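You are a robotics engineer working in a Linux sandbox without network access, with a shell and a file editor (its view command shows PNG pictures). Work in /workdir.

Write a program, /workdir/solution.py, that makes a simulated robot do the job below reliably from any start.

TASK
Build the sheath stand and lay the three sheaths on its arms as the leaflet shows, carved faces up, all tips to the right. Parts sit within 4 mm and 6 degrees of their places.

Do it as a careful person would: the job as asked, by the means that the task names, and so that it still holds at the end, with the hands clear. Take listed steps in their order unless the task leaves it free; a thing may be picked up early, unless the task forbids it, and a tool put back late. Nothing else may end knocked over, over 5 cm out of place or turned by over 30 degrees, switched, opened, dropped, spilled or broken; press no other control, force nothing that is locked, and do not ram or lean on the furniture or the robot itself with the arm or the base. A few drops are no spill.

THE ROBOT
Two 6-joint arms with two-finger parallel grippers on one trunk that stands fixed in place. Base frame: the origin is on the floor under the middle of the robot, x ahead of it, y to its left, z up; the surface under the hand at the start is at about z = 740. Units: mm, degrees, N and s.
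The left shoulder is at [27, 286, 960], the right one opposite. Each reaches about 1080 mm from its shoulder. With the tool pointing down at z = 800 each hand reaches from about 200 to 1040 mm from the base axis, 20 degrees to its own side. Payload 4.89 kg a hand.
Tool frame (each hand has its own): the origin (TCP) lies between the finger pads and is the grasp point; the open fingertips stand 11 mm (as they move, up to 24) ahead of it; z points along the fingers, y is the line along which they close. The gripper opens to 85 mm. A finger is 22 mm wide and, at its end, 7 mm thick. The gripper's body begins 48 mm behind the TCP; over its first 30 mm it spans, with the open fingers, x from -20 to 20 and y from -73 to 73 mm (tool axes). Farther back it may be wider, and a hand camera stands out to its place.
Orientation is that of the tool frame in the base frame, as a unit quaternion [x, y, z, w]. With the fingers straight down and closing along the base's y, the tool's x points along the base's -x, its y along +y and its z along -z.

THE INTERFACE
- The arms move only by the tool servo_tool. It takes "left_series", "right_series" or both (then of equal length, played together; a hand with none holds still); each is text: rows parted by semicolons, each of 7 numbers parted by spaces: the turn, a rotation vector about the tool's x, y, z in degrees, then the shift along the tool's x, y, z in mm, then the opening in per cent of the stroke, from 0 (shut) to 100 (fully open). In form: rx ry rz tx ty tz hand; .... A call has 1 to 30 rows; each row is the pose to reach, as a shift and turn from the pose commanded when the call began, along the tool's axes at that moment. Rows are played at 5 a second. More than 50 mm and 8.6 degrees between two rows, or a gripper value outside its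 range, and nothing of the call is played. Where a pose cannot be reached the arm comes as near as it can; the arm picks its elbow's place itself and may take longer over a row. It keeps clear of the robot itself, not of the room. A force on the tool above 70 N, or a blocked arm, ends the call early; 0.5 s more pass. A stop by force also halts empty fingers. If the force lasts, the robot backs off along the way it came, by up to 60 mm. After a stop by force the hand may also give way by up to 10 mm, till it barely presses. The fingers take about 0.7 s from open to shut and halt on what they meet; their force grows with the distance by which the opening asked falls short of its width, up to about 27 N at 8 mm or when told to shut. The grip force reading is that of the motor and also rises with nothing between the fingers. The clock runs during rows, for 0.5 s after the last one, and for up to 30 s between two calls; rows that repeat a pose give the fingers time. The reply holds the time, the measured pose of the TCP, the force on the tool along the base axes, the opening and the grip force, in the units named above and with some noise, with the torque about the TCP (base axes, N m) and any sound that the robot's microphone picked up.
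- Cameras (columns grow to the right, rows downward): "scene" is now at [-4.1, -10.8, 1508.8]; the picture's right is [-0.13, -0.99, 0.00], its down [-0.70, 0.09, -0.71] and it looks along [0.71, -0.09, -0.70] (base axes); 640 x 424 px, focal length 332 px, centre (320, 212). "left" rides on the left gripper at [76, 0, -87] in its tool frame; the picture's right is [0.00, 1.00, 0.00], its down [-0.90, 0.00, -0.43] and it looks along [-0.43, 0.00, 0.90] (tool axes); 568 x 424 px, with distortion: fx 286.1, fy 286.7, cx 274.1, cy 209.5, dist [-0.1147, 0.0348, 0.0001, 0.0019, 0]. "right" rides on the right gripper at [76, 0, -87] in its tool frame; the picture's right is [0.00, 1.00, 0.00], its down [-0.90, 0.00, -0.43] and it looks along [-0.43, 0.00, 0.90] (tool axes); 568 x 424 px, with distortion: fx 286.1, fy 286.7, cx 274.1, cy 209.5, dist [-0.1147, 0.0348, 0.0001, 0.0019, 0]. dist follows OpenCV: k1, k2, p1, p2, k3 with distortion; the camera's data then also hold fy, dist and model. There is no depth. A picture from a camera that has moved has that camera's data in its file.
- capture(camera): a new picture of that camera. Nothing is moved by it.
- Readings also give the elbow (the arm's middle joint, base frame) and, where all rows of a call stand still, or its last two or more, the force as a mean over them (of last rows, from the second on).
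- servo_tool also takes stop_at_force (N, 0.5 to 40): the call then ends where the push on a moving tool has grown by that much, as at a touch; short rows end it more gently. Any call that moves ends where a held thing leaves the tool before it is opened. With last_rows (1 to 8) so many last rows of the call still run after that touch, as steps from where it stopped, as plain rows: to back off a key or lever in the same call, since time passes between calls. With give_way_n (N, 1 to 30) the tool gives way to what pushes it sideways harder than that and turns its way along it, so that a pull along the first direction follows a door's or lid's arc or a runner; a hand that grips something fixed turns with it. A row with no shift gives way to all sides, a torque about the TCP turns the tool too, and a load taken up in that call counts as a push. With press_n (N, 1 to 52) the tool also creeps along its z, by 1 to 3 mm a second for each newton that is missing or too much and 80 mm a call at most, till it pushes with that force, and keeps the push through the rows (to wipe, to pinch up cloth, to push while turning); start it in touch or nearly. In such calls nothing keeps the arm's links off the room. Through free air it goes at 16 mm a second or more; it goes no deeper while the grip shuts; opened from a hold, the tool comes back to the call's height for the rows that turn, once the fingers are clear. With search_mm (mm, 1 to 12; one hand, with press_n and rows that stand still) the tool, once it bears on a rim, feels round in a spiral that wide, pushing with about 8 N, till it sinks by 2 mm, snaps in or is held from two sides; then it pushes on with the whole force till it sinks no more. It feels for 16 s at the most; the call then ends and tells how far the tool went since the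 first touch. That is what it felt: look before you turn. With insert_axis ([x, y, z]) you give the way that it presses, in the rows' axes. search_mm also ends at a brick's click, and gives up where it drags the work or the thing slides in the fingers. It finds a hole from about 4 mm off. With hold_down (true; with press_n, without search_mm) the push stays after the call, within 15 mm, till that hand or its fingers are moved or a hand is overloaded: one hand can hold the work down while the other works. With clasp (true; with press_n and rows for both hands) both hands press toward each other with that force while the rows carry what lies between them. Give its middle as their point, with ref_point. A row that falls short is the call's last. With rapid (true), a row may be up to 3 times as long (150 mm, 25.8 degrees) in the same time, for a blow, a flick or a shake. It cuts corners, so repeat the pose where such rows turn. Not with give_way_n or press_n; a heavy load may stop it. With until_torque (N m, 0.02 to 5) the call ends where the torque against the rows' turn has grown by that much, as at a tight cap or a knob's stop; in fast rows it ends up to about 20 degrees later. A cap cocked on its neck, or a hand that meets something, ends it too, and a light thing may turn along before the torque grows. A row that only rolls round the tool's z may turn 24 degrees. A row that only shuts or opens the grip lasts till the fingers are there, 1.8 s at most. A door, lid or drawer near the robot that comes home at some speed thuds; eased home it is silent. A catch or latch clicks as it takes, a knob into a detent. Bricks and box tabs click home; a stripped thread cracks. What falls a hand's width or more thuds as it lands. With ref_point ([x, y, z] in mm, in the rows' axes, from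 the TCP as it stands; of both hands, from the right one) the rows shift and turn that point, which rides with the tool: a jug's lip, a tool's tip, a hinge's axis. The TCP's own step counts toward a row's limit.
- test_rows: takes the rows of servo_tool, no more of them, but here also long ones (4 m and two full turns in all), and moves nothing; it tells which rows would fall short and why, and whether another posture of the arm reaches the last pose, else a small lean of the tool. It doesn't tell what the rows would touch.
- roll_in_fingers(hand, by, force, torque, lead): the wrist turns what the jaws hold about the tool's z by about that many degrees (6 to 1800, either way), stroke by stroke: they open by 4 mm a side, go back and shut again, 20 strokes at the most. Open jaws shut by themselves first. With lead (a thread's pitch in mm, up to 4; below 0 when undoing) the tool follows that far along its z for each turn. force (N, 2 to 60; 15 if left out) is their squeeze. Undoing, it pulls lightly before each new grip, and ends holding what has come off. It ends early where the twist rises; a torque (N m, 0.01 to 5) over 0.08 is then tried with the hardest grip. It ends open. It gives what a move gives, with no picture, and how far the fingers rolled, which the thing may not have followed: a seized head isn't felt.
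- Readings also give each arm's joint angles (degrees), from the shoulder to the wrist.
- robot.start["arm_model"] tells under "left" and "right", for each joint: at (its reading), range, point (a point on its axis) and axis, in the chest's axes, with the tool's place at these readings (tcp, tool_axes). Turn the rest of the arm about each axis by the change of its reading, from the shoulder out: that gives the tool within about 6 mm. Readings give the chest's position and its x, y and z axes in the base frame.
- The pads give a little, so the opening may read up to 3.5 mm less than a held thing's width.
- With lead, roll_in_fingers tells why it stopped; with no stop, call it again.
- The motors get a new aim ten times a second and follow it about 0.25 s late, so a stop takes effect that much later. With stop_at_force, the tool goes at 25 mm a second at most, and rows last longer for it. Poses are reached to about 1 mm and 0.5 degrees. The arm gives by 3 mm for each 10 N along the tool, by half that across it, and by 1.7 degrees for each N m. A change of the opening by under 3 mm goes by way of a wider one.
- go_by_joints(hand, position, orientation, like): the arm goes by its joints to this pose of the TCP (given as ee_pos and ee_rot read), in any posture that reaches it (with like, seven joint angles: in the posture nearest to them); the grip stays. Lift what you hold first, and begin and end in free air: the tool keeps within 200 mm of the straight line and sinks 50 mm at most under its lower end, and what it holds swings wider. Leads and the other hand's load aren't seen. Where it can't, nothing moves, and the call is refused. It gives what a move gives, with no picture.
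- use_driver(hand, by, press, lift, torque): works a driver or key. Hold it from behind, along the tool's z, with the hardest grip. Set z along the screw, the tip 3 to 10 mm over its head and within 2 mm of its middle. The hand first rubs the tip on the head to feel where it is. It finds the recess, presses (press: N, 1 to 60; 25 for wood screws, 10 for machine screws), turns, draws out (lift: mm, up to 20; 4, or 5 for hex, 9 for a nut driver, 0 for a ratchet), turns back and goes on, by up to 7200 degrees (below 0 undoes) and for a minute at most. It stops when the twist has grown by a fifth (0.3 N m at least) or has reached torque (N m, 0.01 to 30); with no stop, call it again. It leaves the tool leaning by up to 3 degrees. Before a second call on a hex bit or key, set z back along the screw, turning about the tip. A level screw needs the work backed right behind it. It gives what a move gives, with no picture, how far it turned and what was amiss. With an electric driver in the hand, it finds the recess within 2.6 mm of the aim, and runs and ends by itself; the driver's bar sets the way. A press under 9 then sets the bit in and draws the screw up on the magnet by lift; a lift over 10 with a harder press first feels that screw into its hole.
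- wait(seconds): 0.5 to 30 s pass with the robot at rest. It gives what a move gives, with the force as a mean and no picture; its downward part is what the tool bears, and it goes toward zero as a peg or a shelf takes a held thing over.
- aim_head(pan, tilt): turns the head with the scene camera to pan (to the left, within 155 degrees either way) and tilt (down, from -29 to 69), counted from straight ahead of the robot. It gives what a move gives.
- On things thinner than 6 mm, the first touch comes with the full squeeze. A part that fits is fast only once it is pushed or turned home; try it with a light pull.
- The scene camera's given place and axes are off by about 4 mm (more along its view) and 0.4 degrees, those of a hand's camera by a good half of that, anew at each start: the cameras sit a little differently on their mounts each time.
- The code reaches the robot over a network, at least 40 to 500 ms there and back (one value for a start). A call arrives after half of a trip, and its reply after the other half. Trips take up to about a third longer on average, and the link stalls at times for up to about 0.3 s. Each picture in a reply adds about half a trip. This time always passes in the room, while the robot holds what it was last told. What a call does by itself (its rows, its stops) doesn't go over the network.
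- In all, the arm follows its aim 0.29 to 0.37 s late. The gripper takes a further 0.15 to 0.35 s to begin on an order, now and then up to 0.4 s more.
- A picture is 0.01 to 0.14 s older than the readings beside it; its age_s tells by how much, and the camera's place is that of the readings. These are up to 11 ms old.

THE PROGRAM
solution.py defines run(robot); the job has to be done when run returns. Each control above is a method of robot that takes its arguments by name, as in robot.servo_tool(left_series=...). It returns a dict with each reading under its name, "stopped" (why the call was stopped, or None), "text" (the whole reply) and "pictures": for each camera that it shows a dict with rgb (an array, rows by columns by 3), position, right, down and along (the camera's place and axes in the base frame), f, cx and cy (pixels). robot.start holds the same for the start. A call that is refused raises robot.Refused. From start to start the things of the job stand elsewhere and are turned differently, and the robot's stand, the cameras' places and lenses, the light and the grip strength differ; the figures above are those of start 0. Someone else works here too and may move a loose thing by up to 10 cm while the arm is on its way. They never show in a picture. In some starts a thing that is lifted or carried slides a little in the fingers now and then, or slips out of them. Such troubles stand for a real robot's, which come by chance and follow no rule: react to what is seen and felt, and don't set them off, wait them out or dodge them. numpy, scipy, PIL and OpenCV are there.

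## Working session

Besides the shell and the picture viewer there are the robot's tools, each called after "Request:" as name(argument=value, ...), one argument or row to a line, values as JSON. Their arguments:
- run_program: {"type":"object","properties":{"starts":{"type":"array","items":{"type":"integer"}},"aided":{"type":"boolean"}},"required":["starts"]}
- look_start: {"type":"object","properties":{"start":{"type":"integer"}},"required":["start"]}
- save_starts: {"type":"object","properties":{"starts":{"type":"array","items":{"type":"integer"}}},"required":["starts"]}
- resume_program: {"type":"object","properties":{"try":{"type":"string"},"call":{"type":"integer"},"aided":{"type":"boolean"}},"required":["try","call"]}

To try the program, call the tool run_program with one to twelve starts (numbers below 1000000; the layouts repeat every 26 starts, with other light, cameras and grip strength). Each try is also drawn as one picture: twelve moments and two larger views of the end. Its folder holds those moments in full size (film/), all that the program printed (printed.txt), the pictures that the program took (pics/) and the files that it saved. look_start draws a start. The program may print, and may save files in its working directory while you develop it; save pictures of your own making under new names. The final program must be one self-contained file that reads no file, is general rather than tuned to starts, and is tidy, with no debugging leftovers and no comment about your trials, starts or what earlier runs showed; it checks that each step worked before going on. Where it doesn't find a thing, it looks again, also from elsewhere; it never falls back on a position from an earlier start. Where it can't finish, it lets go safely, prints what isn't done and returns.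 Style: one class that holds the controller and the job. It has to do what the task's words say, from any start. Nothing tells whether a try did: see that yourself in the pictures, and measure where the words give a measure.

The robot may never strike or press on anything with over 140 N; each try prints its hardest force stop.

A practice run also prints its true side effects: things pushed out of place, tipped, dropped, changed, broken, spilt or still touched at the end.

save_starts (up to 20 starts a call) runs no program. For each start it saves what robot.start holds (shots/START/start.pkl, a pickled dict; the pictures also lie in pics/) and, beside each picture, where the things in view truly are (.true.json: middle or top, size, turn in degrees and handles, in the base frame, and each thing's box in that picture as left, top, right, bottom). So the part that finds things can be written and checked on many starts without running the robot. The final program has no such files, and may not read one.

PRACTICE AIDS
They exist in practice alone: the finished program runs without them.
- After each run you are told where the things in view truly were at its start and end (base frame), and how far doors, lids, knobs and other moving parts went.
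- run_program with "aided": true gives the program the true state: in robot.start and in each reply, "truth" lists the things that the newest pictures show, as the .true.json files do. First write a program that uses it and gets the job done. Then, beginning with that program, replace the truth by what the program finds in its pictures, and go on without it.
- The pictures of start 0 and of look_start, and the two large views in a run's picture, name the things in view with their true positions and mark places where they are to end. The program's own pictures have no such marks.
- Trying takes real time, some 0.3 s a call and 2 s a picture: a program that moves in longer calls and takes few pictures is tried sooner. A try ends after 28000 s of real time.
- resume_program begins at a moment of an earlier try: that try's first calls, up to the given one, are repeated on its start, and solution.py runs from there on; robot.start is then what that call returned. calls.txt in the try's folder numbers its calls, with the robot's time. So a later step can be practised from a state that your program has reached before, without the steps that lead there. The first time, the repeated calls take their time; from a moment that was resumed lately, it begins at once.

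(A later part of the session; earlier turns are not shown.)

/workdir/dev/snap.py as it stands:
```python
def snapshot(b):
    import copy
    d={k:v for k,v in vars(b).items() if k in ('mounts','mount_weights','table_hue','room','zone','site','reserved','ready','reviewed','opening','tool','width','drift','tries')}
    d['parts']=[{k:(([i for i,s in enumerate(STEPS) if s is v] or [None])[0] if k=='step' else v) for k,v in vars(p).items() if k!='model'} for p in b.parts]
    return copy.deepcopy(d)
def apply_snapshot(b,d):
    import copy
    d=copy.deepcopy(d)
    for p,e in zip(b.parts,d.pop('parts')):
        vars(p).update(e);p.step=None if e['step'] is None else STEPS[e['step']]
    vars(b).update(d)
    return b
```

```bash
cd /workdir; for k in 9 6 0 22; do echo == $k; grep -E '^(!!!|MOUNT|SET|SLIDE|survey|   LOST|   slid|     rocked)' runs/016_start$k/printed.txt | cut -c1-210; done
```

```text
== 9
survey [27s c16 v8 cpu56] missing [] mounts [ 2.22  2.28 -0.44 -0.03 -0.28 -0.05] [ 0.54  0.14  0.54 -0.26  0.09 -0.15] leaflet [1135.23    0.9   875.88]
SET DOWN arm [27s c16 v8 cpu61]
SET DOWN arm [81s c30 v11 cpu67]
SET DOWN arm [112s c44 v14 cpu72]
SET DOWN finial [138s c57 v17 cpu76]
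   LOST finial [164s c71 v20 cpu78] 0.80/0.4 0.89/0.6 0.16/1.0
SLIDE [-73.78  47.53 151.08] left [164s c71 v20 cpu81]
   slid to [847.74  41.8  753.99] [ -0.05  -0.04 -90.56] wanted [845.  40. 754.] [ -0.     0.01 -90.  ] 0.84/0.7 0.72/0.5
MOUNT upright [-75.  28. 107.] [199s c84 v22 cpu83]
MOUNT upright [ 75.  28. 107.] [254s c116 v31 cpu90]
MOUNT rail [  0.   42.1 195.7] [333s c147 v40 cpu108]
     rocked [-0.35  2.24 13.01] STOP
     rocked [0.09 0.03 9.21] None
     rocked [ 0.71 -0.67  7.34] None
MOUNT arm [-75.  -21.3  65.6] [434s c203 v49 cpu119]
MOUNT arm [ 75.  -21.3  65.6] [482s c226 v56 cpu129]
MOUNT arm [-75.  -21.3 120.6] [516s c244 v63 cpu135]
MOUNT arm [ 75.  -21.3 120.6] [553s c263 v70 cpu142]
MOUNT arm [-75.  -21.3 175.6] [603s c288 v77 cpu151]
MOUNT arm [ 75.  -21.3 175.6] [643s c311 v84 cpu157]
MOUNT finial [-75.   16.  223.7] [692s c342 v93 cpu164]
MOUNT finial [ 75.   16.  223.7] [731s c361 v100 cpu174]
MOUNT dark sheath [  0.  -26.   74.2] [779s c383 v107 cpu186]
MOUNT red sheath [  0.  -26.  129.2] [877s c417 v116 cpu218]
MOUNT pale sheath [  0.  -26.  184.2] [984s c458 v127 cpu249]
   LOST pale sheath [1015s c465 v128 cpu266] 0.72/1.0
!!! [1015s c465 v128 cpu266] the pale sheath slipped out of the right hand ['advance', 'mount', 'mount', 'fetch', 'pick', 'glide', 'follow', 'servo'] 0.72/1.0
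MOUNT pale sheath [  0.  -26.  184.2] [1026s c471 v129 cpu268]
MOUNT pale sheath [  0.  -26.  184.2] [1117s c509 v140 cpu292]
== 6
survey [28s c16 v8 cpu58] missing [] mounts [ 0.77  0.48 -1.32 -0.18 -0.1  -0.14] [ 1.17 -0.55  2.85  0.06  0.03 -0.09] leaflet [1190.73   93.6   875.88]
SET DOWN arm [28s c16 v8 cpu62]
SET DOWN red sheath [83s c29 v11 cpu70]
SLIDE [-115.58 -145.86 -113.41] left [115s c42 v14 cpu75]
   slid to [890.   -41.41 753.53] [  0.06   0.24 -29.92] wanted [890. -40. 754.] [ -0.   0. -30.] 0.83/0.8 0.74/1.0 0.77/0.5 0.79/1.0 0.77/1.0 0.76/1.0
SET DOWN arm [146s c53 v16 cpu79]
SLIDE [ -0.    41.41 -60.08] left [176s c66 v19 cpu84]
   slid to [890.8    1.76 754.15] [ -0.12   0.45 -88.82] wanted [890.     0.   753.53] [  0.19   0.19 -90.  ] 0.86/0.7 0.78/0.3 0.70/1.0 0.76/1.0
MOUNT upright [-75.  28. 107.] [201s c75 v21 cpu85]
MOUNT upright [ 75.  28. 107.] [246s c98 v28 cpu91]
MOUNT rail [  0.   42.1 195.7] [318s c127 v37 cpu101]
     rocked [0.01 0.09 7.31] None
MOUNT arm [-75.  -21.3  65.6] [404s c165 v46 cpu114]
MOUNT arm [ 75.  -21.3  65.6] [448s c187 v53 cpu123]
MOUNT arm [-75.  -21.3 120.6] [487s c205 v60 cpu132]
MOUNT arm [ 75.  -21.3 120.6] [529s c226 v67 cpu138]
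MOUNT arm [-75.  -21.3 175.6] [599s c264 v78 cpu148]
MOUNT arm [ 75.  -21.3 175.6] [648s c289 v85 cpu155]
MOUNT finial [-75.   16.  223.7] [701s c316 v92 cpu162]
MOUNT finial [ 75.   16.  223.7] [746s c337 v99 cpu172]
MOUNT dark sheath [  0.  -26.   74.2] [793s c356 v106 cpu183]
!!! [906s c396 v115 cpu210] the right arm did not get there: it fell short ['advance', 'look_over', 'take_vantage', 'follow'] 0.52/0.7 0.37/0.6 0.53/0.7 0.53/0.7 0.34/0.7 0.28/0.7
!!! [926s c402 v115 cpu212] the right arm did not get there: it fell short ['advance', 'look_over', 'take_vantage', 'follow'] 0.52/0.7 0.37/0.6 0.53/0.7 0.53/0.7 0.34/0.7 0.28/0.7
!!! [945s c408 v115 cpu213] the right arm did not get there: it fell short ['advance', 'look_over', 'take_vantage', 'follow'] 0.52/0.7 0.37/0.6 0.53/0.7 0.53/0.7 0.34/0.7 0.28/0.7
!!! [964s c414 v115 cpu215] the right arm did not get there: stopped in row 14 (right hand): the force on the tool passed its limit at 70 N (the readings are from after the stop) (hand on the other arm); the co
   LOST base [991s c430 v121 cpu217] 0.20/0.6 0.72/1.0 0.69/1.0
!!! [1004s c433 v122 cpu222] the left arm did not get there: it fell short ['advance', 'look_around', 'take_vantage', 'follow'] 0.55/0.6 0.64/0.6 0.51/0.6 0.53/0.6 0.67/0.5 0.59/0.5
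!!! [1043s c452 v129 cpu228] the left arm did not get there: it fell short ['advance', 'look_around', 'take_vantage', 'follow'] 0.52/0.6 0.62/0.6 0.49/0.6 0.51/0.6 0.65/0.5 0.58/0.6
!!! [1084s c471 v136 cpu234] the left arm did not get there: it fell short ['advance', 'look_around', 'take_vantage', 'follow'] 0.54/0.6 0.64/0.6 0.50/0.6 0.52/0.6 0.67/0.5 0.60/0.6
!!! [1124s c490 v143 cpu241] the left arm did not get there: it fell short ['advance', 'look_around', 'take_vantage', 'follow'] 0.54/0.6 0.64/0.6 0.51/0.6 0.52/0.6 0.67/0.5 0.60/0.5
!!! [1164s c509 v150 cpu247] the left arm did not get there: it fell short ['advance', 'look_around', 'take_vantage', 'follow'] 0.54/0.6 0.65/0.6 0.51/0.6 0.53/0.6 0.68/0.5 0.59/0.5
!!! [1204s c528 v157 cpu254] the left arm did not get there: it fell short ['advance', 'look_around', 'take_vantage', 'follow'] 0.50/0.6 0.61/0.6 0.49/0.6 0.50/0.6 0.63/0.5 0.56/0.6
!!! [1244s c547 v164 cpu260] the left arm did not get there: it fell short ['advance', 'look_around', 'take_vantage', 'follow'] 0.51/0.6 0.65/0.6 0.50/0.6 0.55/0.6 0.67/0.6 0.57/0.5
!!! [1284s c566 v171 cpu267] the left arm did not get there: it fell short ['advance', 'look_around', 'take_vantage', 'follow'] 0.55/0.6 0.64/0.6 0.51/0.6 0.53/0.6 0.67/0.5 0.58/0.5
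!!! [1326s c585 v178 cpu274] the left arm did not get there: it fell short ['advance', 'look_around', 'take_vantage', 'follow'] 0.55/0.6 0.65/0.6 0.51/0.6 0.52/0.6 0.68/0.6 0.60/0.5
!!! [1367s c604 v185 cpu281] the left arm did not get there: it fell short ['advance', 'look_around', 'take_vantage', 'follow'] 0.55/0.6 0.64/0.6 0.51/0.6 0.53/0.6 0.67/0.5 0.59/0.5
!!! [1407s c623 v192 cpu288] the left arm did not get there: it fell short ['advance', 'look_around', 'take_vantage', 'follow'] 0.51/0.6 0.66/0.6 0.49/0.6 0.56/0.6 0.69/0.5 0.58/0.5
== 0
survey [26s c16 v8 cpu54] missing [] mounts [ 1.86  3.29 -0.2  -0.1   0.11 -0.06] [ 0.15 -0.53 -3.06 -0.09  0.17 -0.01] leaflet [1145.73  -80.4   875.88]
SET DOWN arm [26s c16 v8 cpu59]
SLIDE [ -2.34 -41.92  83.87] right [80s c30 v11 cpu66]
   slid to [ 905.09 -119.38  753.62] [ -0.11  -0.25 -90.75] wanted [ 905. -120.  754.] [  0.     0.01 -90.  ] 0.81/0.7 0.78/0.5
MOUNT upright [-75.  28. 107.] [111s c41 v13 cpu68]
MOUNT upright [ 75.  28. 107.] [165s c71 v22 cpu73]
MOUNT rail [  0.   42.1 195.7] [236s c103 v31 cpu82]
     rocked [ 0.71 -0.2   6.79] None
MOUNT arm [-75.  -21.3  65.6] [311s c140 v40 cpu96]
!!! [430s c220 v55 cpu110] the arm does not go in ['advance', 'mount', 'mount', 'insert'] 0.71/0.8 0.61/0.5
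MOUNT arm [-75.  -21.3  65.6] [436s c222 v55 cpu110]
MOUNT arm [ 75.  -21.3  65.6] [474s c247 v63 cpu117]
MOUNT arm [-75.  -21.3 120.6] [510s c269 v70 cpu123]
MOUNT arm [ 75.  -21.3 120.6] [554s c293 v77 cpu130]
MOUNT arm [-75.  -21.3 175.6] [585s c312 v84 cpu134]
MOUNT arm [ 75.  -21.3 175.6] [624s c331 v91 cpu140]
MOUNT finial [-75.   16.  223.7] [659s c350 v98 cpu144]
!!! [675s c356 v99 cpu147] no way to hand the finial over ['advance', 'mount', 'mount', 'fetch', 'hand_over'] 0.86/0.3 0.74/0.7 0.71/1.0
MOUNT finial [-75.   16.  223.7] [681s c358 v99 cpu148]
!!! [681s c358 v99 cpu149] no way to hand the finial over ['advance', 'mount', 'mount', 'fetch', 'hand_over'] 0.86/0.3 0.74/0.7 0.71/1.0
SET DOWN finial [683s c359 v99 cpu149]
MOUNT finial [-75.   16.  223.7] [713s c378 v107 cpu154]
MOUNT finial [ 75.   16.  223.7] [754s c399 v114 cpu165]
!!! [770s c406 v115 cpu168] no way to hand the finial over ['advance', 'mount', 'mount', 'fetch', 'hand_over'] 0.84/0.4 0.72/1.0
MOUNT finial [ 75.   16.  223.7] [776s c408 v115 cpu168]
!!! [776s c408 v115 cpu169] no way to hand the finial over ['advance', 'mount', 'mount', 'fetch', 'hand_over'] 0.84/0.4 0.72/1.0
SET DOWN finial [778s c409 v115 cpu169]
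MOUNT finial [ 75.   16.  223.7] [807s c428 v123 cpu174]
   LOST finial [814s c430 v124 cpu175] 0.02/1.0
MOUNT dark sheath [  0.  -26.   74.2] [852s c450 v131 cpu184]
MOUNT red sheath [  0.  -26.  129.2] [947s c489 v142 cpu207]
MOUNT red sheath [  0.  -26.  129.2] [1046s c531 v153 cpu230]
!!! [1052s c532 v153 cpu230] the left arm did not get there: it fell short ['advance', 'mount', 'mount', 'regrip', 'travel', 'park', 'follow'] 0.71/0.9 0.69/0.9 0.47/0.9 0.41/0.9 0.34/0.9 0.33/0.9
!!! [1068s c538 v153 cpu232] the right arm did not get there: it fell short ['advance', 'look_over', 'take_vantage', 'follow'] 0.71/0.9 0.69/0.9 0.47/0.9 0.41/0.9 0.34/0.9 0.33/0.9
MOUNT red sheath [  0.  -26.  129.2] [1087s c546 v155 cpu235]
!!! [1094s c547 v155 cpu236] the left arm did not get there: it fell short ['advance', 'mount', 'mount', 'regrip', 'travel', 'park', 'follow'] 0.72/0.9 0.69/0.9 0.50/0.9 0.41/0.9 0.34/0.9 0.32/0.9
MOUNT red sheath [  0.  -26.  129.2] [1134s c569 v163 cpu241]
MOUNT pale sheath [  0.  -26.  184.2] [1171s c586 v169 cpu251]
== 22
survey [24s c16 v8 cpu58] missing [] mounts [ 1.62  0.89  3.61 -0.26  0.1   0.22] [-1.3  -1.21  0.31 -0.22  0.03  0.38] leaflet [1142.73    2.1   875.88]
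SLIDE [ -4.46 -19.18 115.48] left [24s c16 v8 cpu63]
   slid to [889.13 -21.83 754.28] [  0.08   0.09 -90.68] wanted [890. -20. 754.] [  0.   0. -90.] 0.76/0.7 0.65/0.4 0.73/0.6
MOUNT upright [-75.  28. 107.] [83s c27 v10 cpu65]
MOUNT upright [ 75.  28. 107.] [123s c47 v17 cpu72]
MOUNT rail [  0.   42.1 195.7] [188s c76 v26 cpu82]
!!! [235s c96 v29 cpu91] the fingers did not close on the rail ['advance', 'mount', 'mount', 'fetch', 'hand_over', 'close_on', 'close_on'] 0.19/0.9 0.22/0.9 0.12/0.9 0.24/0.8 0.27/0.9 0.17/0.9
MOUNT rail [  0.   42.1 195.7] [240s c98 v29 cpu91]
!!! [258s c107 v31 cpu94] the fingers met something on their way to the rail ['advance', 'mount', 'mount', 'fetch', 'hand_over', 'close_on', 'close_on'] 0.16/0.9 0.13/0.9 0.15/0.9 0.16/0.9 0.12/0.9 0.15/0.9
SET DOWN rail [263s c109 v31 cpu95]
   LOST rail [266s c110 v31 cpu95] 0.16/0.9 0.13/0.9 0.15/0.9 0.16/0.9 0.12/0.9 0.15/0.9
MOUNT rail [  0.   42.1 195.7] [268s c112 v32 cpu98]
     rocked [-0.23  0.26  6.33] None
MOUNT arm [-75.  -21.3  65.6] [320s c139 v39 cpu107]
MOUNT arm [ 75.  -21.3  65.6] [364s c165 v46 cpu116]
MOUNT arm [-75.  -21.3 120.6] [402s c184 v53 cpu127]
MOUNT arm [ 75.  -21.3 120.6] [452s c208 v60 cpu137]
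MOUNT arm [-75.  -21.3 175.6] [502s c234 v67 cpu144]
MOUNT arm [ 75.  -21.3 175.6] [539s c256 v74 cpu149]
MOUNT finial [-75.   16.  223.7] [570s c276 v81 cpu154]
MOUNT finial [ 75.   16.  223.7] [606s c296 v88 cpu162]
MOUNT dark sheath [  0.  -26.   74.2] [646s c316 v95 cpu171]
MOUNT red sheath [  0.  -26.  129.2] [718s c350 v104 cpu191]
MOUNT pale sheath [  0.  -26.  184.2] [795s c387 v113 cpu203]
!!! [896s c425 v122 cpu231] the right arm did not get there: it fell short ['advance', 'look_over', 'take_vantage', 'follow'] 0.63/0.9
```

View /workdir/runs/016_start9/film.png

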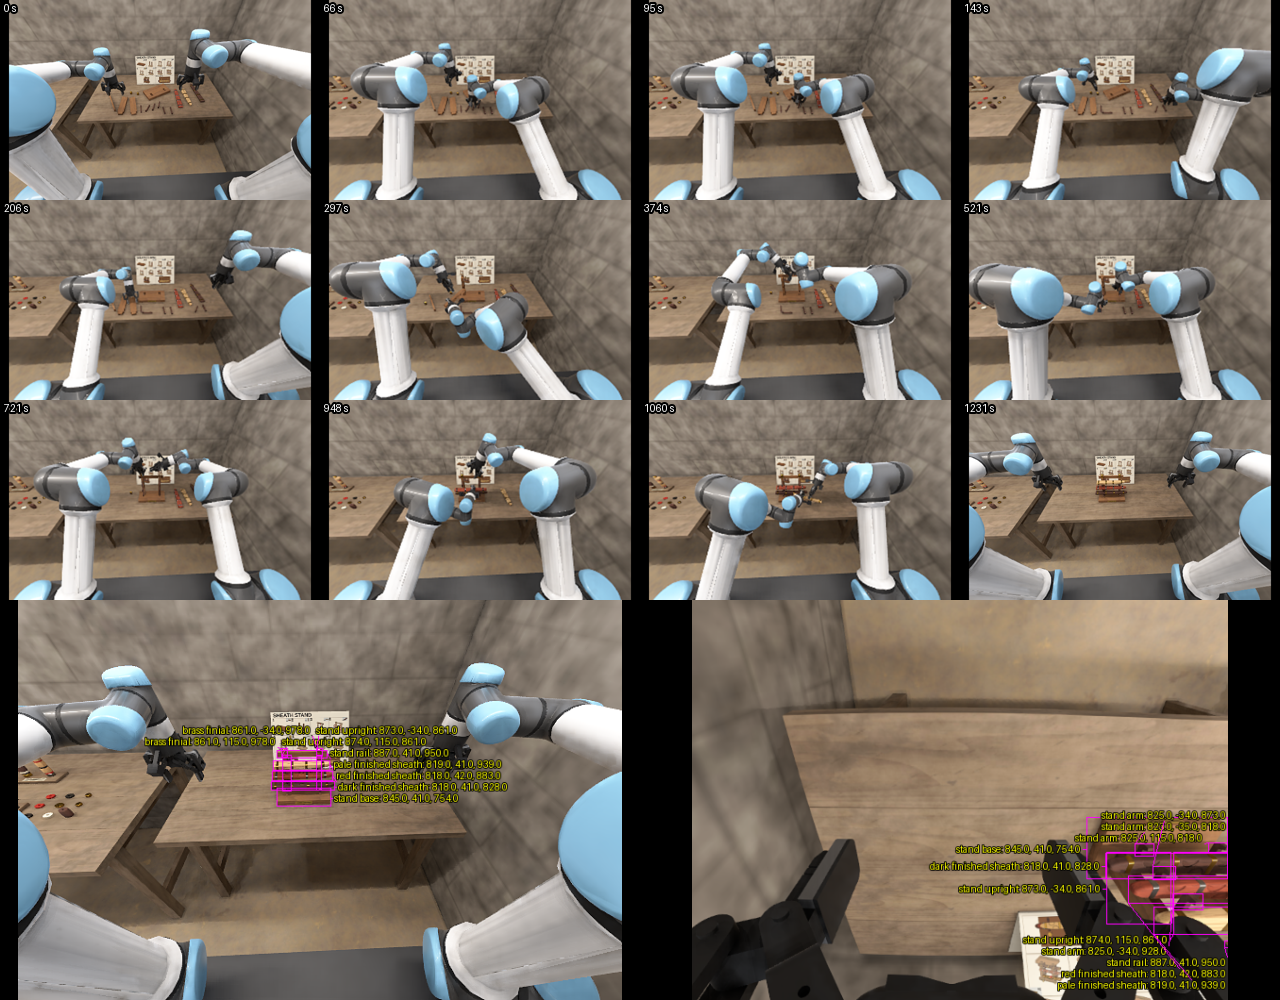

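```bash
cd /workdir && sed -n '/MOUNT dark/,$p' runs/016_start9/printed.txt | cut -c1-200 | head -110
```

```text
MOUNT dark sheath [  0.  -26.   74.2] [779s c383 v107 cpu186]
  close right dark sheath [799s c385 v108 cpu200] grip [-28.11   0.    16.79] [ 0.34  0.   -0.94] [0. 1. 0.] 0.63/1.0 0.68/0.3 0.61/0.7
        truth-mine [-0.53 -1.1  -0.  ] tilt 0
     width 37.5 want 36.9 F [-0.2, 0.5, 0.1]
     hold 0.58 moved [ 1.64  0.09 -0.55] [ 0.02  0.16 -0.35]
  close left dark sheath [827s c395 v110 cpu205] grip [ 22.15 -12.18   0.  ] [-0.17  0.98  0.  ] [0. 0. 1.] 0.58/0.7 0.22/0.5 0.11/0.7 0.15/0.8 0.18/0.5 0.42/0.7
        truth-mine [ 1.41 -0.64  1.39] tilt 68
     width 20.0 want 19.0 F [0.2, 0.4, -0.8]
     hold 0.62 moved [-2.7  -0.81 -0.14] [ 0.08 -0.07  0.47]
   align [860s c406 v112 cpu215] 0.67/0.4 0.71/0.4 0.77/0.5 part [ -0.16 -67.23  29.52] [-17.55   0.06   0.06]
        truth-mine [ 0.42 -0.46  0.39] tilt 18
     push 4.9 went 2.3 STOP F [0.7, -0.6, -1.3]
     hold 0.61 moved [-0.48 -0.04  0.02] [-0.04  0.08 -0.08]
   align [872s c413 v114 cpu216] 0.62/0.5 0.71/0.3 0.80/0.4 part [-0.53  4.33  6.12] [-18.22   0.14  -0.05]
        truth-mine [ 0.09 -0.57 -0.29] tilt 18
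   inspect [877s c417 v116 cpu218] 0.62/0.8 0.61/0.8 0.43/0.8 0.62/0.8 0.40/0.7 0.32/0.7
      dark sheath True [-0.83 -0.41  0.14 -0.85 -2.93  0.23] [ 2.4  -0.   -0.85]
        truth-mine [-0.28 -1.19 -0.27] tilt 2 true off seat [ 0.  -1.  -0.2] dyaw -1.0
MOUNT red sheath [  0.  -26.  129.2] [877s c417 v116 cpu218]
  close right red sheath [898s c419 v117 cpu233] grip [-28.11   0.    16.79] [ 0.34  0.   -0.94] [0. 1. 0.] 0.78/0.9 0.68/0.6
        truth-mine [-1.23  0.29  0.  ] tilt 0
     width 37.6 want 37.0 F [-0.5, 0.0, 0.5]
     hold 0.68 moved [-0.15 -0.13 -0.91] [0.03 0.25 0.23]
  close left red sheath [925s c429 v119 cpu237] grip [ 27.85 -12.18   0.  ] [0.17 0.98 0.  ] [0. 0. 1.] 0.68/0.7 0.17/0.6 0.15/0.7 0.17/1.0 0.17/0.6 0.29/0.8
        truth-mine [-0.02  0.49  0.56] tilt 39
     width 20.1 want 19.0 F [0.2, -0.9, 0.3]
     hold 0.70 moved [-0.56  0.   -0.08] [ 0.01 -0.01  0.08]
   align [948s c438 v121 cpu244] 0.75/0.7 0.77/0.4 0.87/0.4 part [ -1.7  -67.22  29.13] [-17.84  -0.05  -0.04]
        truth-mine [ 0.82 -1.02 -0.24] tilt 18
     push 5.3 went 3.3 STOP F [0.1, 0.8, -0.1]
     hold 0.72 moved [-0.12  0.07 -0.09] [-0.01 -0.   -0.25]
   align [961s c448 v123 cpu245] 0.74/0.7 0.89/0.3 part [-0.6   5.09  5.25] [-17.6    0.3    0.13]
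        truth-mine [-0.3  -0.72  0.65] tilt 18
   inspect [966s c452 v125 cpu246] 0.75/0.8
      red sheath False [-1.17  0.22  0.02 -1.21 -3.24  0.  ] [ 2.12  0.04 -0.97]
        truth-mine [-0.13 -1.13 -0.13] tilt 2 true off seat [ 0.  -1.  -0.2] dyaw -1.0
   inspect [984s c458 v127 cpu249] 0.72/0.9
      red sheath True [-0.79  0.47  0.08 -0.82 -2.69 -0.01] [ 1.    0.07 -1.13]
        truth-mine [-0.14 -1.25 -0.21] tilt 2 true off seat [ 0.  -1.  -0.2] dyaw -1.0
MOUNT pale sheath [  0.  -26.  184.2] [984s c458 v127 cpu249]
  close right pale sheath [1005s c460 v128 cpu266] grip [14.19  0.   17.01] [-0.34  0.   -0.94] [ 0. -1.  0.] 0.72/1.0
        truth-mine [-0.22 -1.06 -0.  ] tilt 0
     width 35.9 want 35.0 F [1.0, 0.1, -0.2]
   LOST pale sheath [1015s c465 v128 cpu266] 0.72/1.0
!!! [1015s c465 v128 cpu266] the pale sheath slipped out of the right hand ['advance', 'mount', 'mount', 'fetch', 'pick', 'glide', 'follow', 'servo'] 0.72/1.0
Trouble: the pale sheath slipped out of the right hand
MOUNT pale sheath [  0.  -26.  184.2] [1026s c471 v129 cpu268]
  close right pale sheath [1037s c473 v130 cpu275] grip [-24.82   0.   -15.97] [0.17 0.   0.98] [0. 1. 0.] 0.72/0.9
        truth-mine [-0.03 -0.7   0.  ] tilt 0
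     width 38.0 want 37.1 F [0.1, -0.2, -0.9]
     hold 0.45 moved [-5.72  0.08  5.79] [ 0.01 -1.38  0.29]
  close left pale sheath [1054s c481 v132 cpu279] grip [ 30.   -12.36   0.  ] [0. 1. 0.] [0. 0. 1.] 0.25/0.7 0.32/0.7 0.16/0.7 0.19/0.5 0.35/0.6 0.33/0.7
        truth-mine [0.96 0.3  0.42] tilt 34
     width 20.1 want 19.0 F [1.0, 0.0, 0.8]
     hold 0.64 moved [-0.07  0.05 -0.09] [ 0.03 -0.21 -0.19]
   align [1081s c490 v134 cpu285] 0.66/0.7 0.80/0.4 0.82/0.4 part [ -0.55 -67.87  28.57] [-17.91  -0.62   0.15]
        truth-mine [-0.24 -0.08  0.31] tilt 162
     push 5.1 went 2.7 STOP F [-0.7, -0.1, 0.7]
     hold 0.62 moved [-0.02  0.24 -0.02] [-0.04 -0.06 -0.32]
   align [1092s c499 v136 cpu286] 0.63/0.7 part [-0.28  4.65  5.77] [-17.94  -0.02  -0.16]
        truth-mine [ 0.22 -0.41  0.06] tilt 162
   inspect [1097s c503 v138 cpu288] 0.68/0.8 0.68/0.8 0.68/0.8 0.68/0.8 0.54/0.8 0.49/0.8
      pale sheath False [-0.12 -0.33  0.28 -0.16 -3.65  0.28] [ 2.89  0.02 -1.34]
        truth-mine [-0.12 -0.53  0.62] tilt 178 true off seat [ 0.  -2.   0.8] dyaw -2.0
   inspect [1117s c509 v140 cpu292] 0.60/1.0 0.40/1.0 0.37/1.0 0.61/1.0 0.34/1.0 0.38/1.0
      pale sheath False [ 0.05 -0.7   0.16  0.01 -4.23  0.15] [ 1.12  0.04 -1.36]
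        truth-mine [ 0.39 -0.71  0.71] tilt 178 true off seat [ 0.  -2.   0.8] dyaw -2.0
MOUNT pale sheath [  0.  -26.  184.2] [1117s c509 v140 cpu292]
  close left pale sheath [1126s c511 v140 cpu292] grip [-12.15 -12.18   0.  ] [0.17 0.98 0.  ] [0. 0. 1.] 0.60/1.0 0.40/1.0 0.37/1.0 0.61/1.0 0.34/1.0 0.38/1.0
        truth-mine [ 0.39 -0.71  0.71] tilt 178
     width 19.9 want 19.0 F [0.0, -0.2, 1.8]
     hold 0.60 moved [ 0.21  2.49 -0.07] [-0.05 -0.01  0.78]
   align [1143s c519 v142 cpu301] 0.61/0.8 part [-0.24  4.15  5.23] [-16.64   0.3   -0.25]
        truth-mine [ 0.25 -0.47 -0.32] tilt 164
     push 4.1 went 1.7 STOP F [-0.1, -0.8, 0.6]
     hold 0.62 moved [0.12 0.1  0.01] [-0.03  0.    0.18]
   align [1150s c523 v144 cpu302] 0.62/0.8 part [-0.18  5.13  5.55] [-17.99   0.23   0.23]
        truth-mine [-0.57 -0.37  0.31] tilt 163
   inspect [1155s c527 v146 cpu303] 0.65/0.9
      pale sheath True [-0.05 -0.71  0.32 -0.05  0.36  0.23] [1.48 0.09 0.26]
        truth-mine [-0.2  -0.26  0.61] tilt 178 true off seat [0.  0.  0.8] dyaw 0.0
   inspect [1175s c533 v148 cpu314] 0.64/0.9 0.64/0.9 0.42/0.9 0.63/0.9 0.61/0.9 0.30/0.9
      upright True [ 1.03 -0.1  -0.  ] [0.04 0.02 0.1 ]
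        truth-mine [ 0.83 -0.66  0.07] tilt 0 true off seat [1. 1. 0.] dyaw 0.0
      upright True [ 0.67 -0.42 -0.01] [0.03 0.04 0.12]
        truth-mine [ 0.51  0.02 -0.06] tilt 0 true off seat [0. 0. 0.] dyaw 0.0
      rail True [-0.48 -0.03  0.45 -0.48  0.15  0.21] [ 0.92  0.14 -0.05]
        truth-mine [ 0.08 -0.33 -0.04] tilt 0 true off seat [ 0.  -0.1  0.3] dyaw 180.0
      arm True [0.74 0.88 0.76] [ 2.15 -0.05 -0.34]
        truth-mine [ 0.39 -0.27 -0.67] tilt 2 true off seat [ 1.   1.3 -1.6] dyaw 0.0
      arm True [0.27 0.43 0.17] [ 2.06 -0.12  0.52]
        truth-mine [-0.48 -0.44 -0.28] tilt 2 true off seat [ 1.  -0.7 -1.6] dyaw 1.0
      arm True [-1.16 -0.36 -1.38] [ 1.02 -0.1   0.37]
        truth-mine [ 0.59 -0.67  0.63] tilt 2 true off seat [ 0.   0.3 -1.6] dyaw -1.0
      arm True [ 0.33  1.05 -0.43] [ 1.22  0.12 -0.61]
        truth-mine [ 0.88 -0.22 -0.3 ] tilt 2 true off seat [ 0.   1.3 -1.6] dyaw -1.0
      arm False [4.82 0.59 1.65] [ 2.57 -0.49 -3.02]
        truth-mine [ 0.74  1.72 -1.23] tilt 2 true off seat [ 1.   1.3 -1.6] dyaw 0.0
      arm True [0.54 1.43 0.37] [ 1.98 -0.11 -0.51]
        truth-mine [ 0.6   0.03 -0.54] tilt 2 true off seat [ 0.   1.3 -1.6] dyaw 0.0
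      finial True [ 0.05 -0.28  0.33] [0.8  0.35 0.04]
        truth-mine [ 0.41 -0.6   0.05] tilt 0 true off seat [1.  0.  0.3] dyaw -72.0
      finial True [-0.12 -0.22 -0.17] [ 0.47 -0.05  0.25]
        truth-mine [ 0.93 -0.15  0.42] tilt 0 true off seat [0.  0.  0.3] dyaw 261.0
      dark sheath True [-0.46  0.13 -0.09 -0.48 -1.67  0.11] [-0.07 -0.03 -0.8 ]
        truth-mine [-0.09 -0.32 -0.16] tilt 2 true off seat [ 0.  -1.  -0.2] dyaw -1.0
      red sheath True [-0.79  0.27  0.11 -0.81 -1.62  0.11] [ 0.59  0.05 -0.84]
        truth-mine [-0.14  0.33 -0.26] tilt 2 true off seat [-1.  -1.  -0.2] dyaw -1.0
      pale sheath True [-0.01 -0.41  0.37 -0.01  0.18  0.41] [2.13 0.04 0.11]
        truth-mine [0.35 0.11 0.46] tilt 178 true off seat [0.  0.  0.8] dyaw 0.0
```

```bash
cd /workdir && sed -n '/MOUNT finial/,/LOST base/p' runs/016_start6/printed.txt | cut -c1-330 | head -80; sed -n '390,416p' runs/016_start6/calls.txt | cut -c1-200
```

```text
MOUNT finial [-75.   16.  223.7] [701s c316 v92 cpu162]
  close left finial [707s c318 v93 cpu163] grip [-7.78  0.   13.48] [ 0.5   0.   -0.87] [0. 1. 0.] 0.81/0.3 0.65/1.0
        truth-mine [-0.26  0.78  0.5 ] tilt 0
     width 21.8 want 22 F [-1.7, 0.6, 0.9]
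     hold 0.53 moved [0.06 0.01 1.11] [ 0.   -0.27 -0.  ]
   align [727s c326 v95 cpu168] 0.56/0.7 0.85/0.6 part [ 1.39 -1.51 27.32] [-0.21  0.24 59.64]
        truth-mine [-0.31  0.25 -1.35] tilt 0
     push 15.4 went 14.4  F [-0.3, 0.0, 2.6]
     hold 0.52 moved [ 0.34 -0.03  0.07] [0.  0.4 0. ]
   align [739s c333 v97 cpu171] 0.53/0.7 0.88/0.4 part [-0.24  0.16  0.79] [-0.43  0.84 60.2 ]
        truth-mine [-0.99  0.83 -0.78] tilt 0
   inspect [746s c337 v99 cpu172] 0.62/1.0
      finial True [-0.36  0.05  0.41] [-0.34 -0.98  0.66]
        truth-mine [-0.41  0.71 -0.41] tilt 0 true off seat [-0.73  0.32  0.3 ] dyaw 214.0
MOUNT finial [ 75.   16.  223.7] [746s c337 v99 cpu172]
  close left finial [752s c339 v100 cpu172] grip [ 0.   10.6  12.63] [-0.   -0.64 -0.77] [ 1. -0.  0.] 0.69/1.0
        truth-mine [-1.    0.67  0.5 ] tilt 0
     width 21.8 want 22 F [0.4, 0.0, -0.9]
     hold 0.54 moved [ 0.01 -0.36  0.6 ] [-0.05 -0.    0.  ]
   align [778s c348 v102 cpu179] 0.56/0.7 0.80/0.5 part [ 2.17  0.83 27.41] [ -0.05   0.37 150.72]
        truth-mine [-0.84 -0.04 -0.92] tilt 0
     push 14.4 went 13.2  F [0.7, -0.4, 2.4]
     hold 0.55 moved [0.01 0.3  0.38] [0.26 0.   0.  ]
   align [786s c352 v104 cpu182] 0.56/0.7 0.85/0.4 part [-0.4   0.02  1.18] [  0.07  -0.14 150.17]
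        truth-mine [-0.03  0.58 -0.66] tilt 0
   inspect [793s c356 v106 cpu183] 0.65/1.0
      finial True [ 0.03 -0.02  0.43] [0.02 0.88 0.56]
        truth-mine [-0.1   0.89  0.09] tilt 0 true off seat [-0.7   0.71  0.3 ] dyaw 262.0
MOUNT dark sheath [  0.  -26.   74.2] [793s c356 v106 cpu183]
  close right dark sheath [803s c358 v107 cpu187] grip [-22.     0.    14.41] [ 0.  0. -1.] [ 0. -1.  0.] 0.57/0.8 0.74/0.4 0.62/0.8
        truth-mine [-0.81 -0.72  0.  ] tilt 0
     width 37.5 want 36.9 F [0.2, 0.7, 0.3]
     hold 0.45 moved [ 0.11 -0.   -0.18] [-0.    0.05 -0.12]
  close left dark sheath [828s c368 v109 cpu192] grip [ 40.   -12.36   0.  ] [0. 1. 0.] [0. 0. 1.] 0.48/0.7 0.20/0.5 0.33/0.6 0.20/0.5 0.28/0.5 0.46/0.6
        truth-mine [-0.09 -0.47  0.02] tilt 28
     width 20.1 want 19.0 F [-0.8, 0.5, -0.5]
     hold 0.49 moved [-0.36  0.44  0.03] [-0.01 -0.16  0.26]
   align [856s c378 v111 cpu200] 0.54/0.4 0.79/0.3 0.81/0.5 part [  0.75 -65.24  28.77] [-17.84  -0.3    0.96]
        truth-mine [-0.19 -1.54 -0.31] tilt 18
     push 4.8 went 3.5 STOP F [-0.2, 0.9, 1.0]
     hold 0.52 moved [ 0.05 -0.32 -0.01] [ 0.    0.11 -0.12]
   align [873s c388 v113 cpu204] 0.52/0.6 0.81/0.4 part [0.85 3.95 5.11] [-17.78   0.53  -0.54]
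        truth-mine [-0.16 -0.88 -0.53] tilt 18
   inspect [881s c392 v115 cpu206] 0.52/0.7 0.37/0.6 0.53/0.7 0.53/0.7 0.34/0.7 0.28/0.7
      dark sheath False [ 1.61  0.43  0.11  1.57 -3.03  0.11] [ 3.11 -0.25 -1.84]
        truth-mine [-0.52  0.82 -0.64] tilt 2 true off seat [ 0.51 -2.01 -0.2 ] dyaw -2.0
!!! [906s c396 v115 cpu210] the right arm did not get there: it fell short ['advance', 'look_over', 'take_vantage', 'follow'] 0.52/0.7 0.37/0.6 0.53/0.7 0.53/0.7 0.34/0.7 0.28/0.7
Trouble: the right arm did not get there: it fell short
!!! [926s c402 v115 cpu212] the right arm did not get there: it fell short ['advance', 'look_over', 'take_vantage', 'follow'] 0.52/0.7 0.37/0.6 0.53/0.7 0.53/0.7 0.34/0.7 0.28/0.7
Trouble: the right arm did not get there: it fell short
!!! [945s c408 v115 cpu213] the right arm did not get there: it fell short ['advance', 'look_over', 'take_vantage', 'follow'] 0.52/0.7 0.37/0.6 0.53/0.7 0.53/0.7 0.34/0.7 0.28/0.7
Trouble: the right arm did not get there: it fell short
!!! [964s c414 v115 cpu215] the right arm did not get there: stopped in row 14 (right hand): the force on the tool passed its limit at 70 N (the readings are from after the stop) (hand on the other arm); the commanded pose is now the measured one ['advance', 'look_over', 'take_vantage', 'follow'] 0.52/0.7 0.37/0.6 0.53/0.7 0.53/
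Trouble: the right arm did not get there: stopped in row 14 (right hand): the force on the tool passed its limit at 70 N (the readings are from after the stop) (hand on the other arm); the commanded pose is now the measured one
   LOST base [991s c430 v121 cpu217] 0.20/0.6 0.72/1.0 0.69/1.0
390 881.4 s servo_tool
391 881.7 s capture
392 882.2 s capture
393 892.5 s servo_tool
394 896.6 s servo_tool
395 901.8 s servo_tool
396 906.1 s servo_tool
397 907.3 s servo_tool
398 911.1 s servo_tool
399 912.4 s servo_tool
400 915.9 s servo_tool
401 921.1 s servo_tool
402 925.5 s servo_tool
403 926.6 s servo_tool
404 930.4 s servo_tool
405 931.8 s servo_tool
406 935.2 s servo_tool
407 940.5 s servo_tool
408 944.8 s servo_tool
409 945.9 s servo_tool
410 949.7 s servo_tool
411 951.1 s servo_tool
412 954.6 s servo_tool
413 959.8 s servo_tool
414 964.0 s servo_tool
415 965.2 s servo_tool
416 969.0 s servo_tool
```

View /workdir/runs/016_start6/film.png

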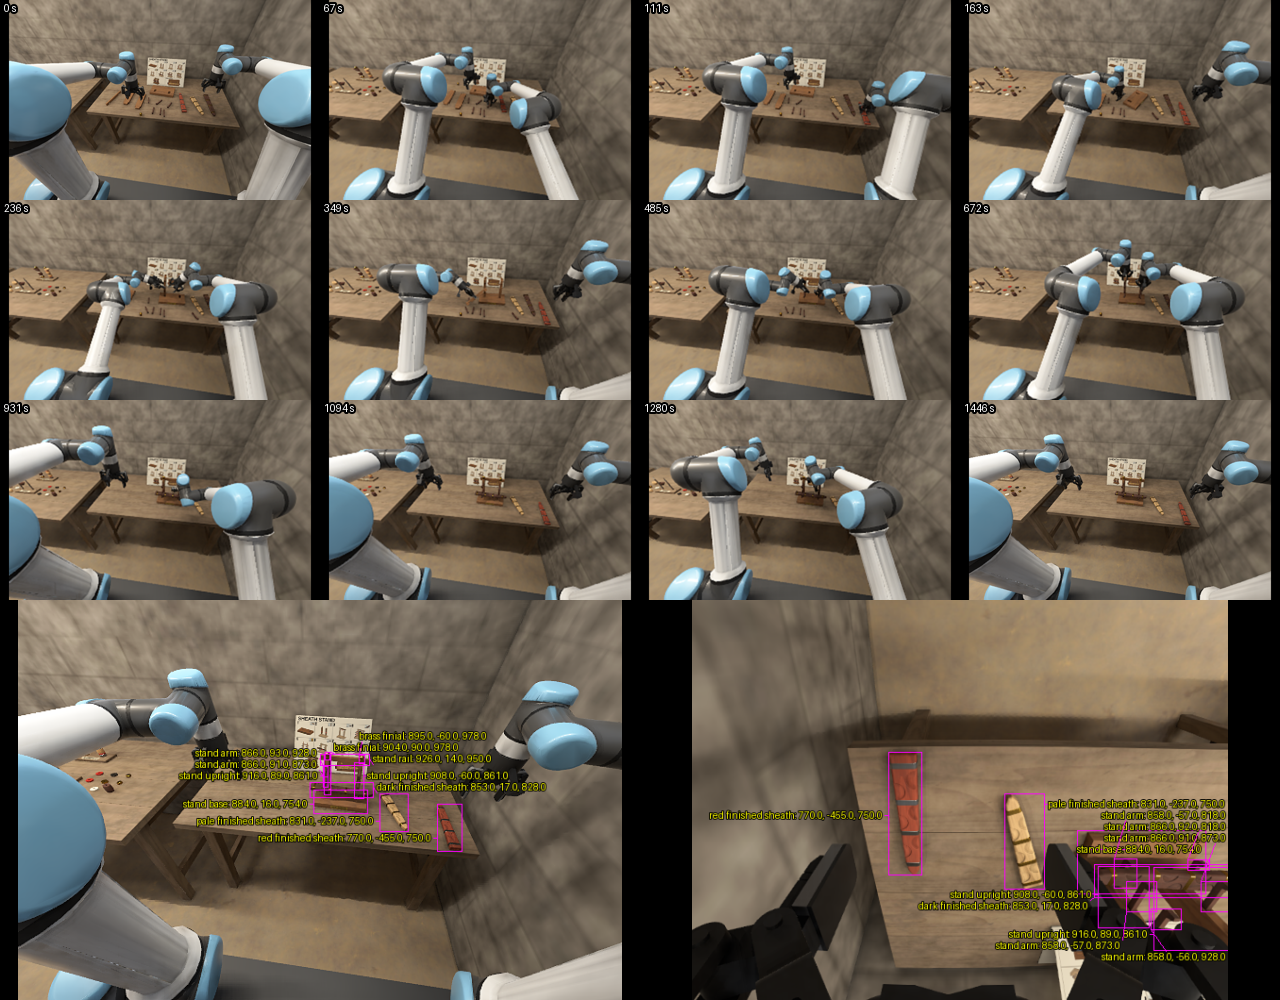

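```bash
cd /workdir && cat dev/mock.py dev/runmock.py dev/load.py; ls runs/016_start6 runs/016_start6/film; ls runs/016_start6/pics | head -5
```

```text
"""Kinematic stand-in for the robot, with perception replaced by the true state."""
def layout(n,rng):
    T={}
    for f in glob.glob(f'/workdir/shots/{n%26}/pics/*.true.json'):
        for t in json.load(open(f))['things']: T[(t['name'],tuple(t['centre']))]=t
    out=[]
    for t in T.values():
        name=t['name'].replace('stand ','').replace('finished ','').replace('brass ','')
        if name not in KIT: continue
        if name=='upright': P=lying(KIT[name],EX*rng.choice([-1,1]),t['centre'],90-t['yaw'])
        else: P=pose(t['centre'],EZ*t['yaw']);P[2,3]=TABLE-KIT[name].corners[:,2].min()
        out.append([name,P])
    base=[P for nm,P in out if nm=='base'][0]
    B=np.concatenate([placed(P,KIT[nm].boxes) for nm,P in out]);C=corners_of(B).reshape(-1,3)
    near=C[np.abs(C[:,1]-base[1,3])<225]
    return out,pose((max(near[:,0].max()+18,1040),base[1,3],TABLE))
class MockRobot:
    class Refused(Exception): pass
    def __init__(s,n):
        d=pickle.load(open(f'/workdir/shots/{n%26}/start.pkl','rb'));s.pic=d['pictures']['left']
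        s.T={h:pose(d[h+'_ee_pos'],Rotation.from_quat(d[h+'_ee_rot']).as_matrix()) for h in HANDS};s.w=dict.fromkeys(HANDS,85.);s.t=0;s.calls=0;s.pics=0
        s.start=s.reply();s.ctl=None;s.trace=[]
    def reply(s):
        r=dict(t=round(s.t,1),stopped=None,text='')
        for h in HANDS: r.update({h+'_ee_pos':s.T[h][:3,3].copy(),h+'_ee_rot':Rotation.from_matrix(s.T[h][:3,:3]).as_quat(),h+'_grip_width':s.w[h],h+'_contact_force':[0,0,0],h+'_wrist_torque':[0,0,0]})
        return r
    def wait(s,seconds): s.t+=seconds;return s.reply()
    def servo_tool(s,**kw):
        s.calls+=1
        for h in HANDS:
            if h+'_series' not in kw: continue
            rows=np.array([r.split() for r in kw[h+'_series'].split(';')],float);assert len(rows)<=30
            P=[s.T[h]]+[s.T[h]@pose(r[3:6],r[:3]) for r in rows]
            for a,b in zip(P,P[1:]):
                far,turn=apart(a,b);assert far<=50 and turn<=8.6,(far,turn)
                assert leeway(joints(h,b))>-1,joints(h,b)
            s.T[h]=P[-1];w=rows[-1,6]*.85
            if w==0 and s.w[h]>0 and s.ctl.load_of(h) is None: s.w[h]=s.closing
            elif w>0: s.w[h]=w
        s.t+=len(rows)*.2+.8
        return s.reply()
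def mocked(cls):
    class M(cls):
        def __init__(s,robot,n):
            super().__init__(robot);robot.ctl=s;s.n=n;s.notes=[]
            c=robot.pic;s.lens=Record(rgb=c['rgb'],fx=c['f'],fy=c['fy'],cx=c['cx'],cy=c['cy'],dist=c['dist'])
        def view(s,hand): s.robot.pics+=1;return None
        def observe(s,views): pass
        def check_hold(s,part,views): return 1
        def align(s,part,step): s.robot.pics+=2
        def inspect(s,steps,views):
            for st in steps: p=s.sitter(st);p.sits=True;p.T=s.base.T@p.seat
        def close_on(s,hand,part,place,grip,width):
            s.notes.append(('>' if part.hand else ' '+part.name[:3]+':')+hand[0]+(f"{inverse(grip)[:3,:3].T[:,2]@[0,0,0]+(grip@[0,0,12,1])[0]:.0f}" if 'sheath' in part.name else ''))
            s.robot.closing=width-1;return super().close_on(hand,part,place,grip,width)
        def set_down(s,part,goals):
            super().set_down(part,goals);s.notes.append(f'(down {part.T[0,3]:.0f},{part.T[1,3]:.0f}'+(f',{turn_of(part.T)[2]:.0f})' if part is s.base else ')'))
        def slide_base(s,plan):
            super().slide_base(plan);s.notes.append(f'(slid {s.base.T[0,3]:.0f},{s.base.T[1,3]:.0f},{turn_of(s.base.T)[2]:.0f} by {plan.move[2]:.0f} tilt {np.degrees(np.arccos(-plan.grip[2,2])):.0f})')
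        def take_vantage(s,*a):
            r=super().take_vantage(*a)
            if not r: s.notes.append('[NOVIEW]')
            return r
        def survey(s):
            s.overview()
            L,leaflet=layout(s.n,np.random.default_rng(s.n))
            for name,P in L: [p for p in s.parts if p.name==name and p.T is None][0].T=P
            s.room = np.array([box((-8, 8), (-218, 218), (0, 305), leaflet @ pose(turn=EY * 27))])
            points = corners_of(s.things()[1:]).reshape(-1, 3)
            s.zone = np.minimum(points.min(0)[:2], (620, -480)), np.maximum(points.max(0)[:2], (0, 480))
            wall = min(s.base.T[1, 3] - 775, -660)
            s.room = np.concatenate([s.room, [box((-500, 1500), (wall - 99, wall), (0, 2000)),box((500, 1500), (wall + 1500, 1500), (0, 1050))]])
    return M
exec(open('/workdir/dev/load.py').read());exec(open('/workdir/dev/mock.py').read());exec(open('/workdir/dev/snap.py').read())
import traceback
for n in map(int,sys.argv[1:]):
    r=MockRobot(n);b=mocked(StandBuilder)(r,n);t=time.process_time()
    try:
        while not b.reviewed: b.advance()
        for h in HANDS: b.park(h)
    except RuntimeError as e:
        print('FAIL',e,[f.name for f in traceback.extract_tb(e.__traceback__)][1:]);pickle.dump(snapshot(b),open(f'/tmp/fail{n}.pkl','wb'))
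    print(f'== {n}: sim {r.t:.0f} calls {r.calls} pics {r.pics} cpu {time.process_time()-t:.0f}',''.join(b.notes),flush=True)
import os;os.environ['OPENBLAS_NUM_THREADS']='1'
import glob,pickle,json,sys,time
for f in sorted(glob.glob('/workdir/src/*.py')): exec(compile(open(f).read(),f,'exec'))
np.set_printoptions(precision=2,suppress=True,linewidth=200)
runs/016_start6:
calls.txt
film
film.png
log.pkl
marks.pkl
pics
printed.txt
solution.py

runs/016_start6/film:
00_0s.png
01_67s.png
02_111s.png
03_163s.png
04_236s.png
05_349s.png
06_485s.png
07_672s.png
08_931s.png
09_1094s.png
10_1280s.png
11_1446s.png
000_left.json
000_left.png
000_right.json
000_right.png
000_scene.json
```

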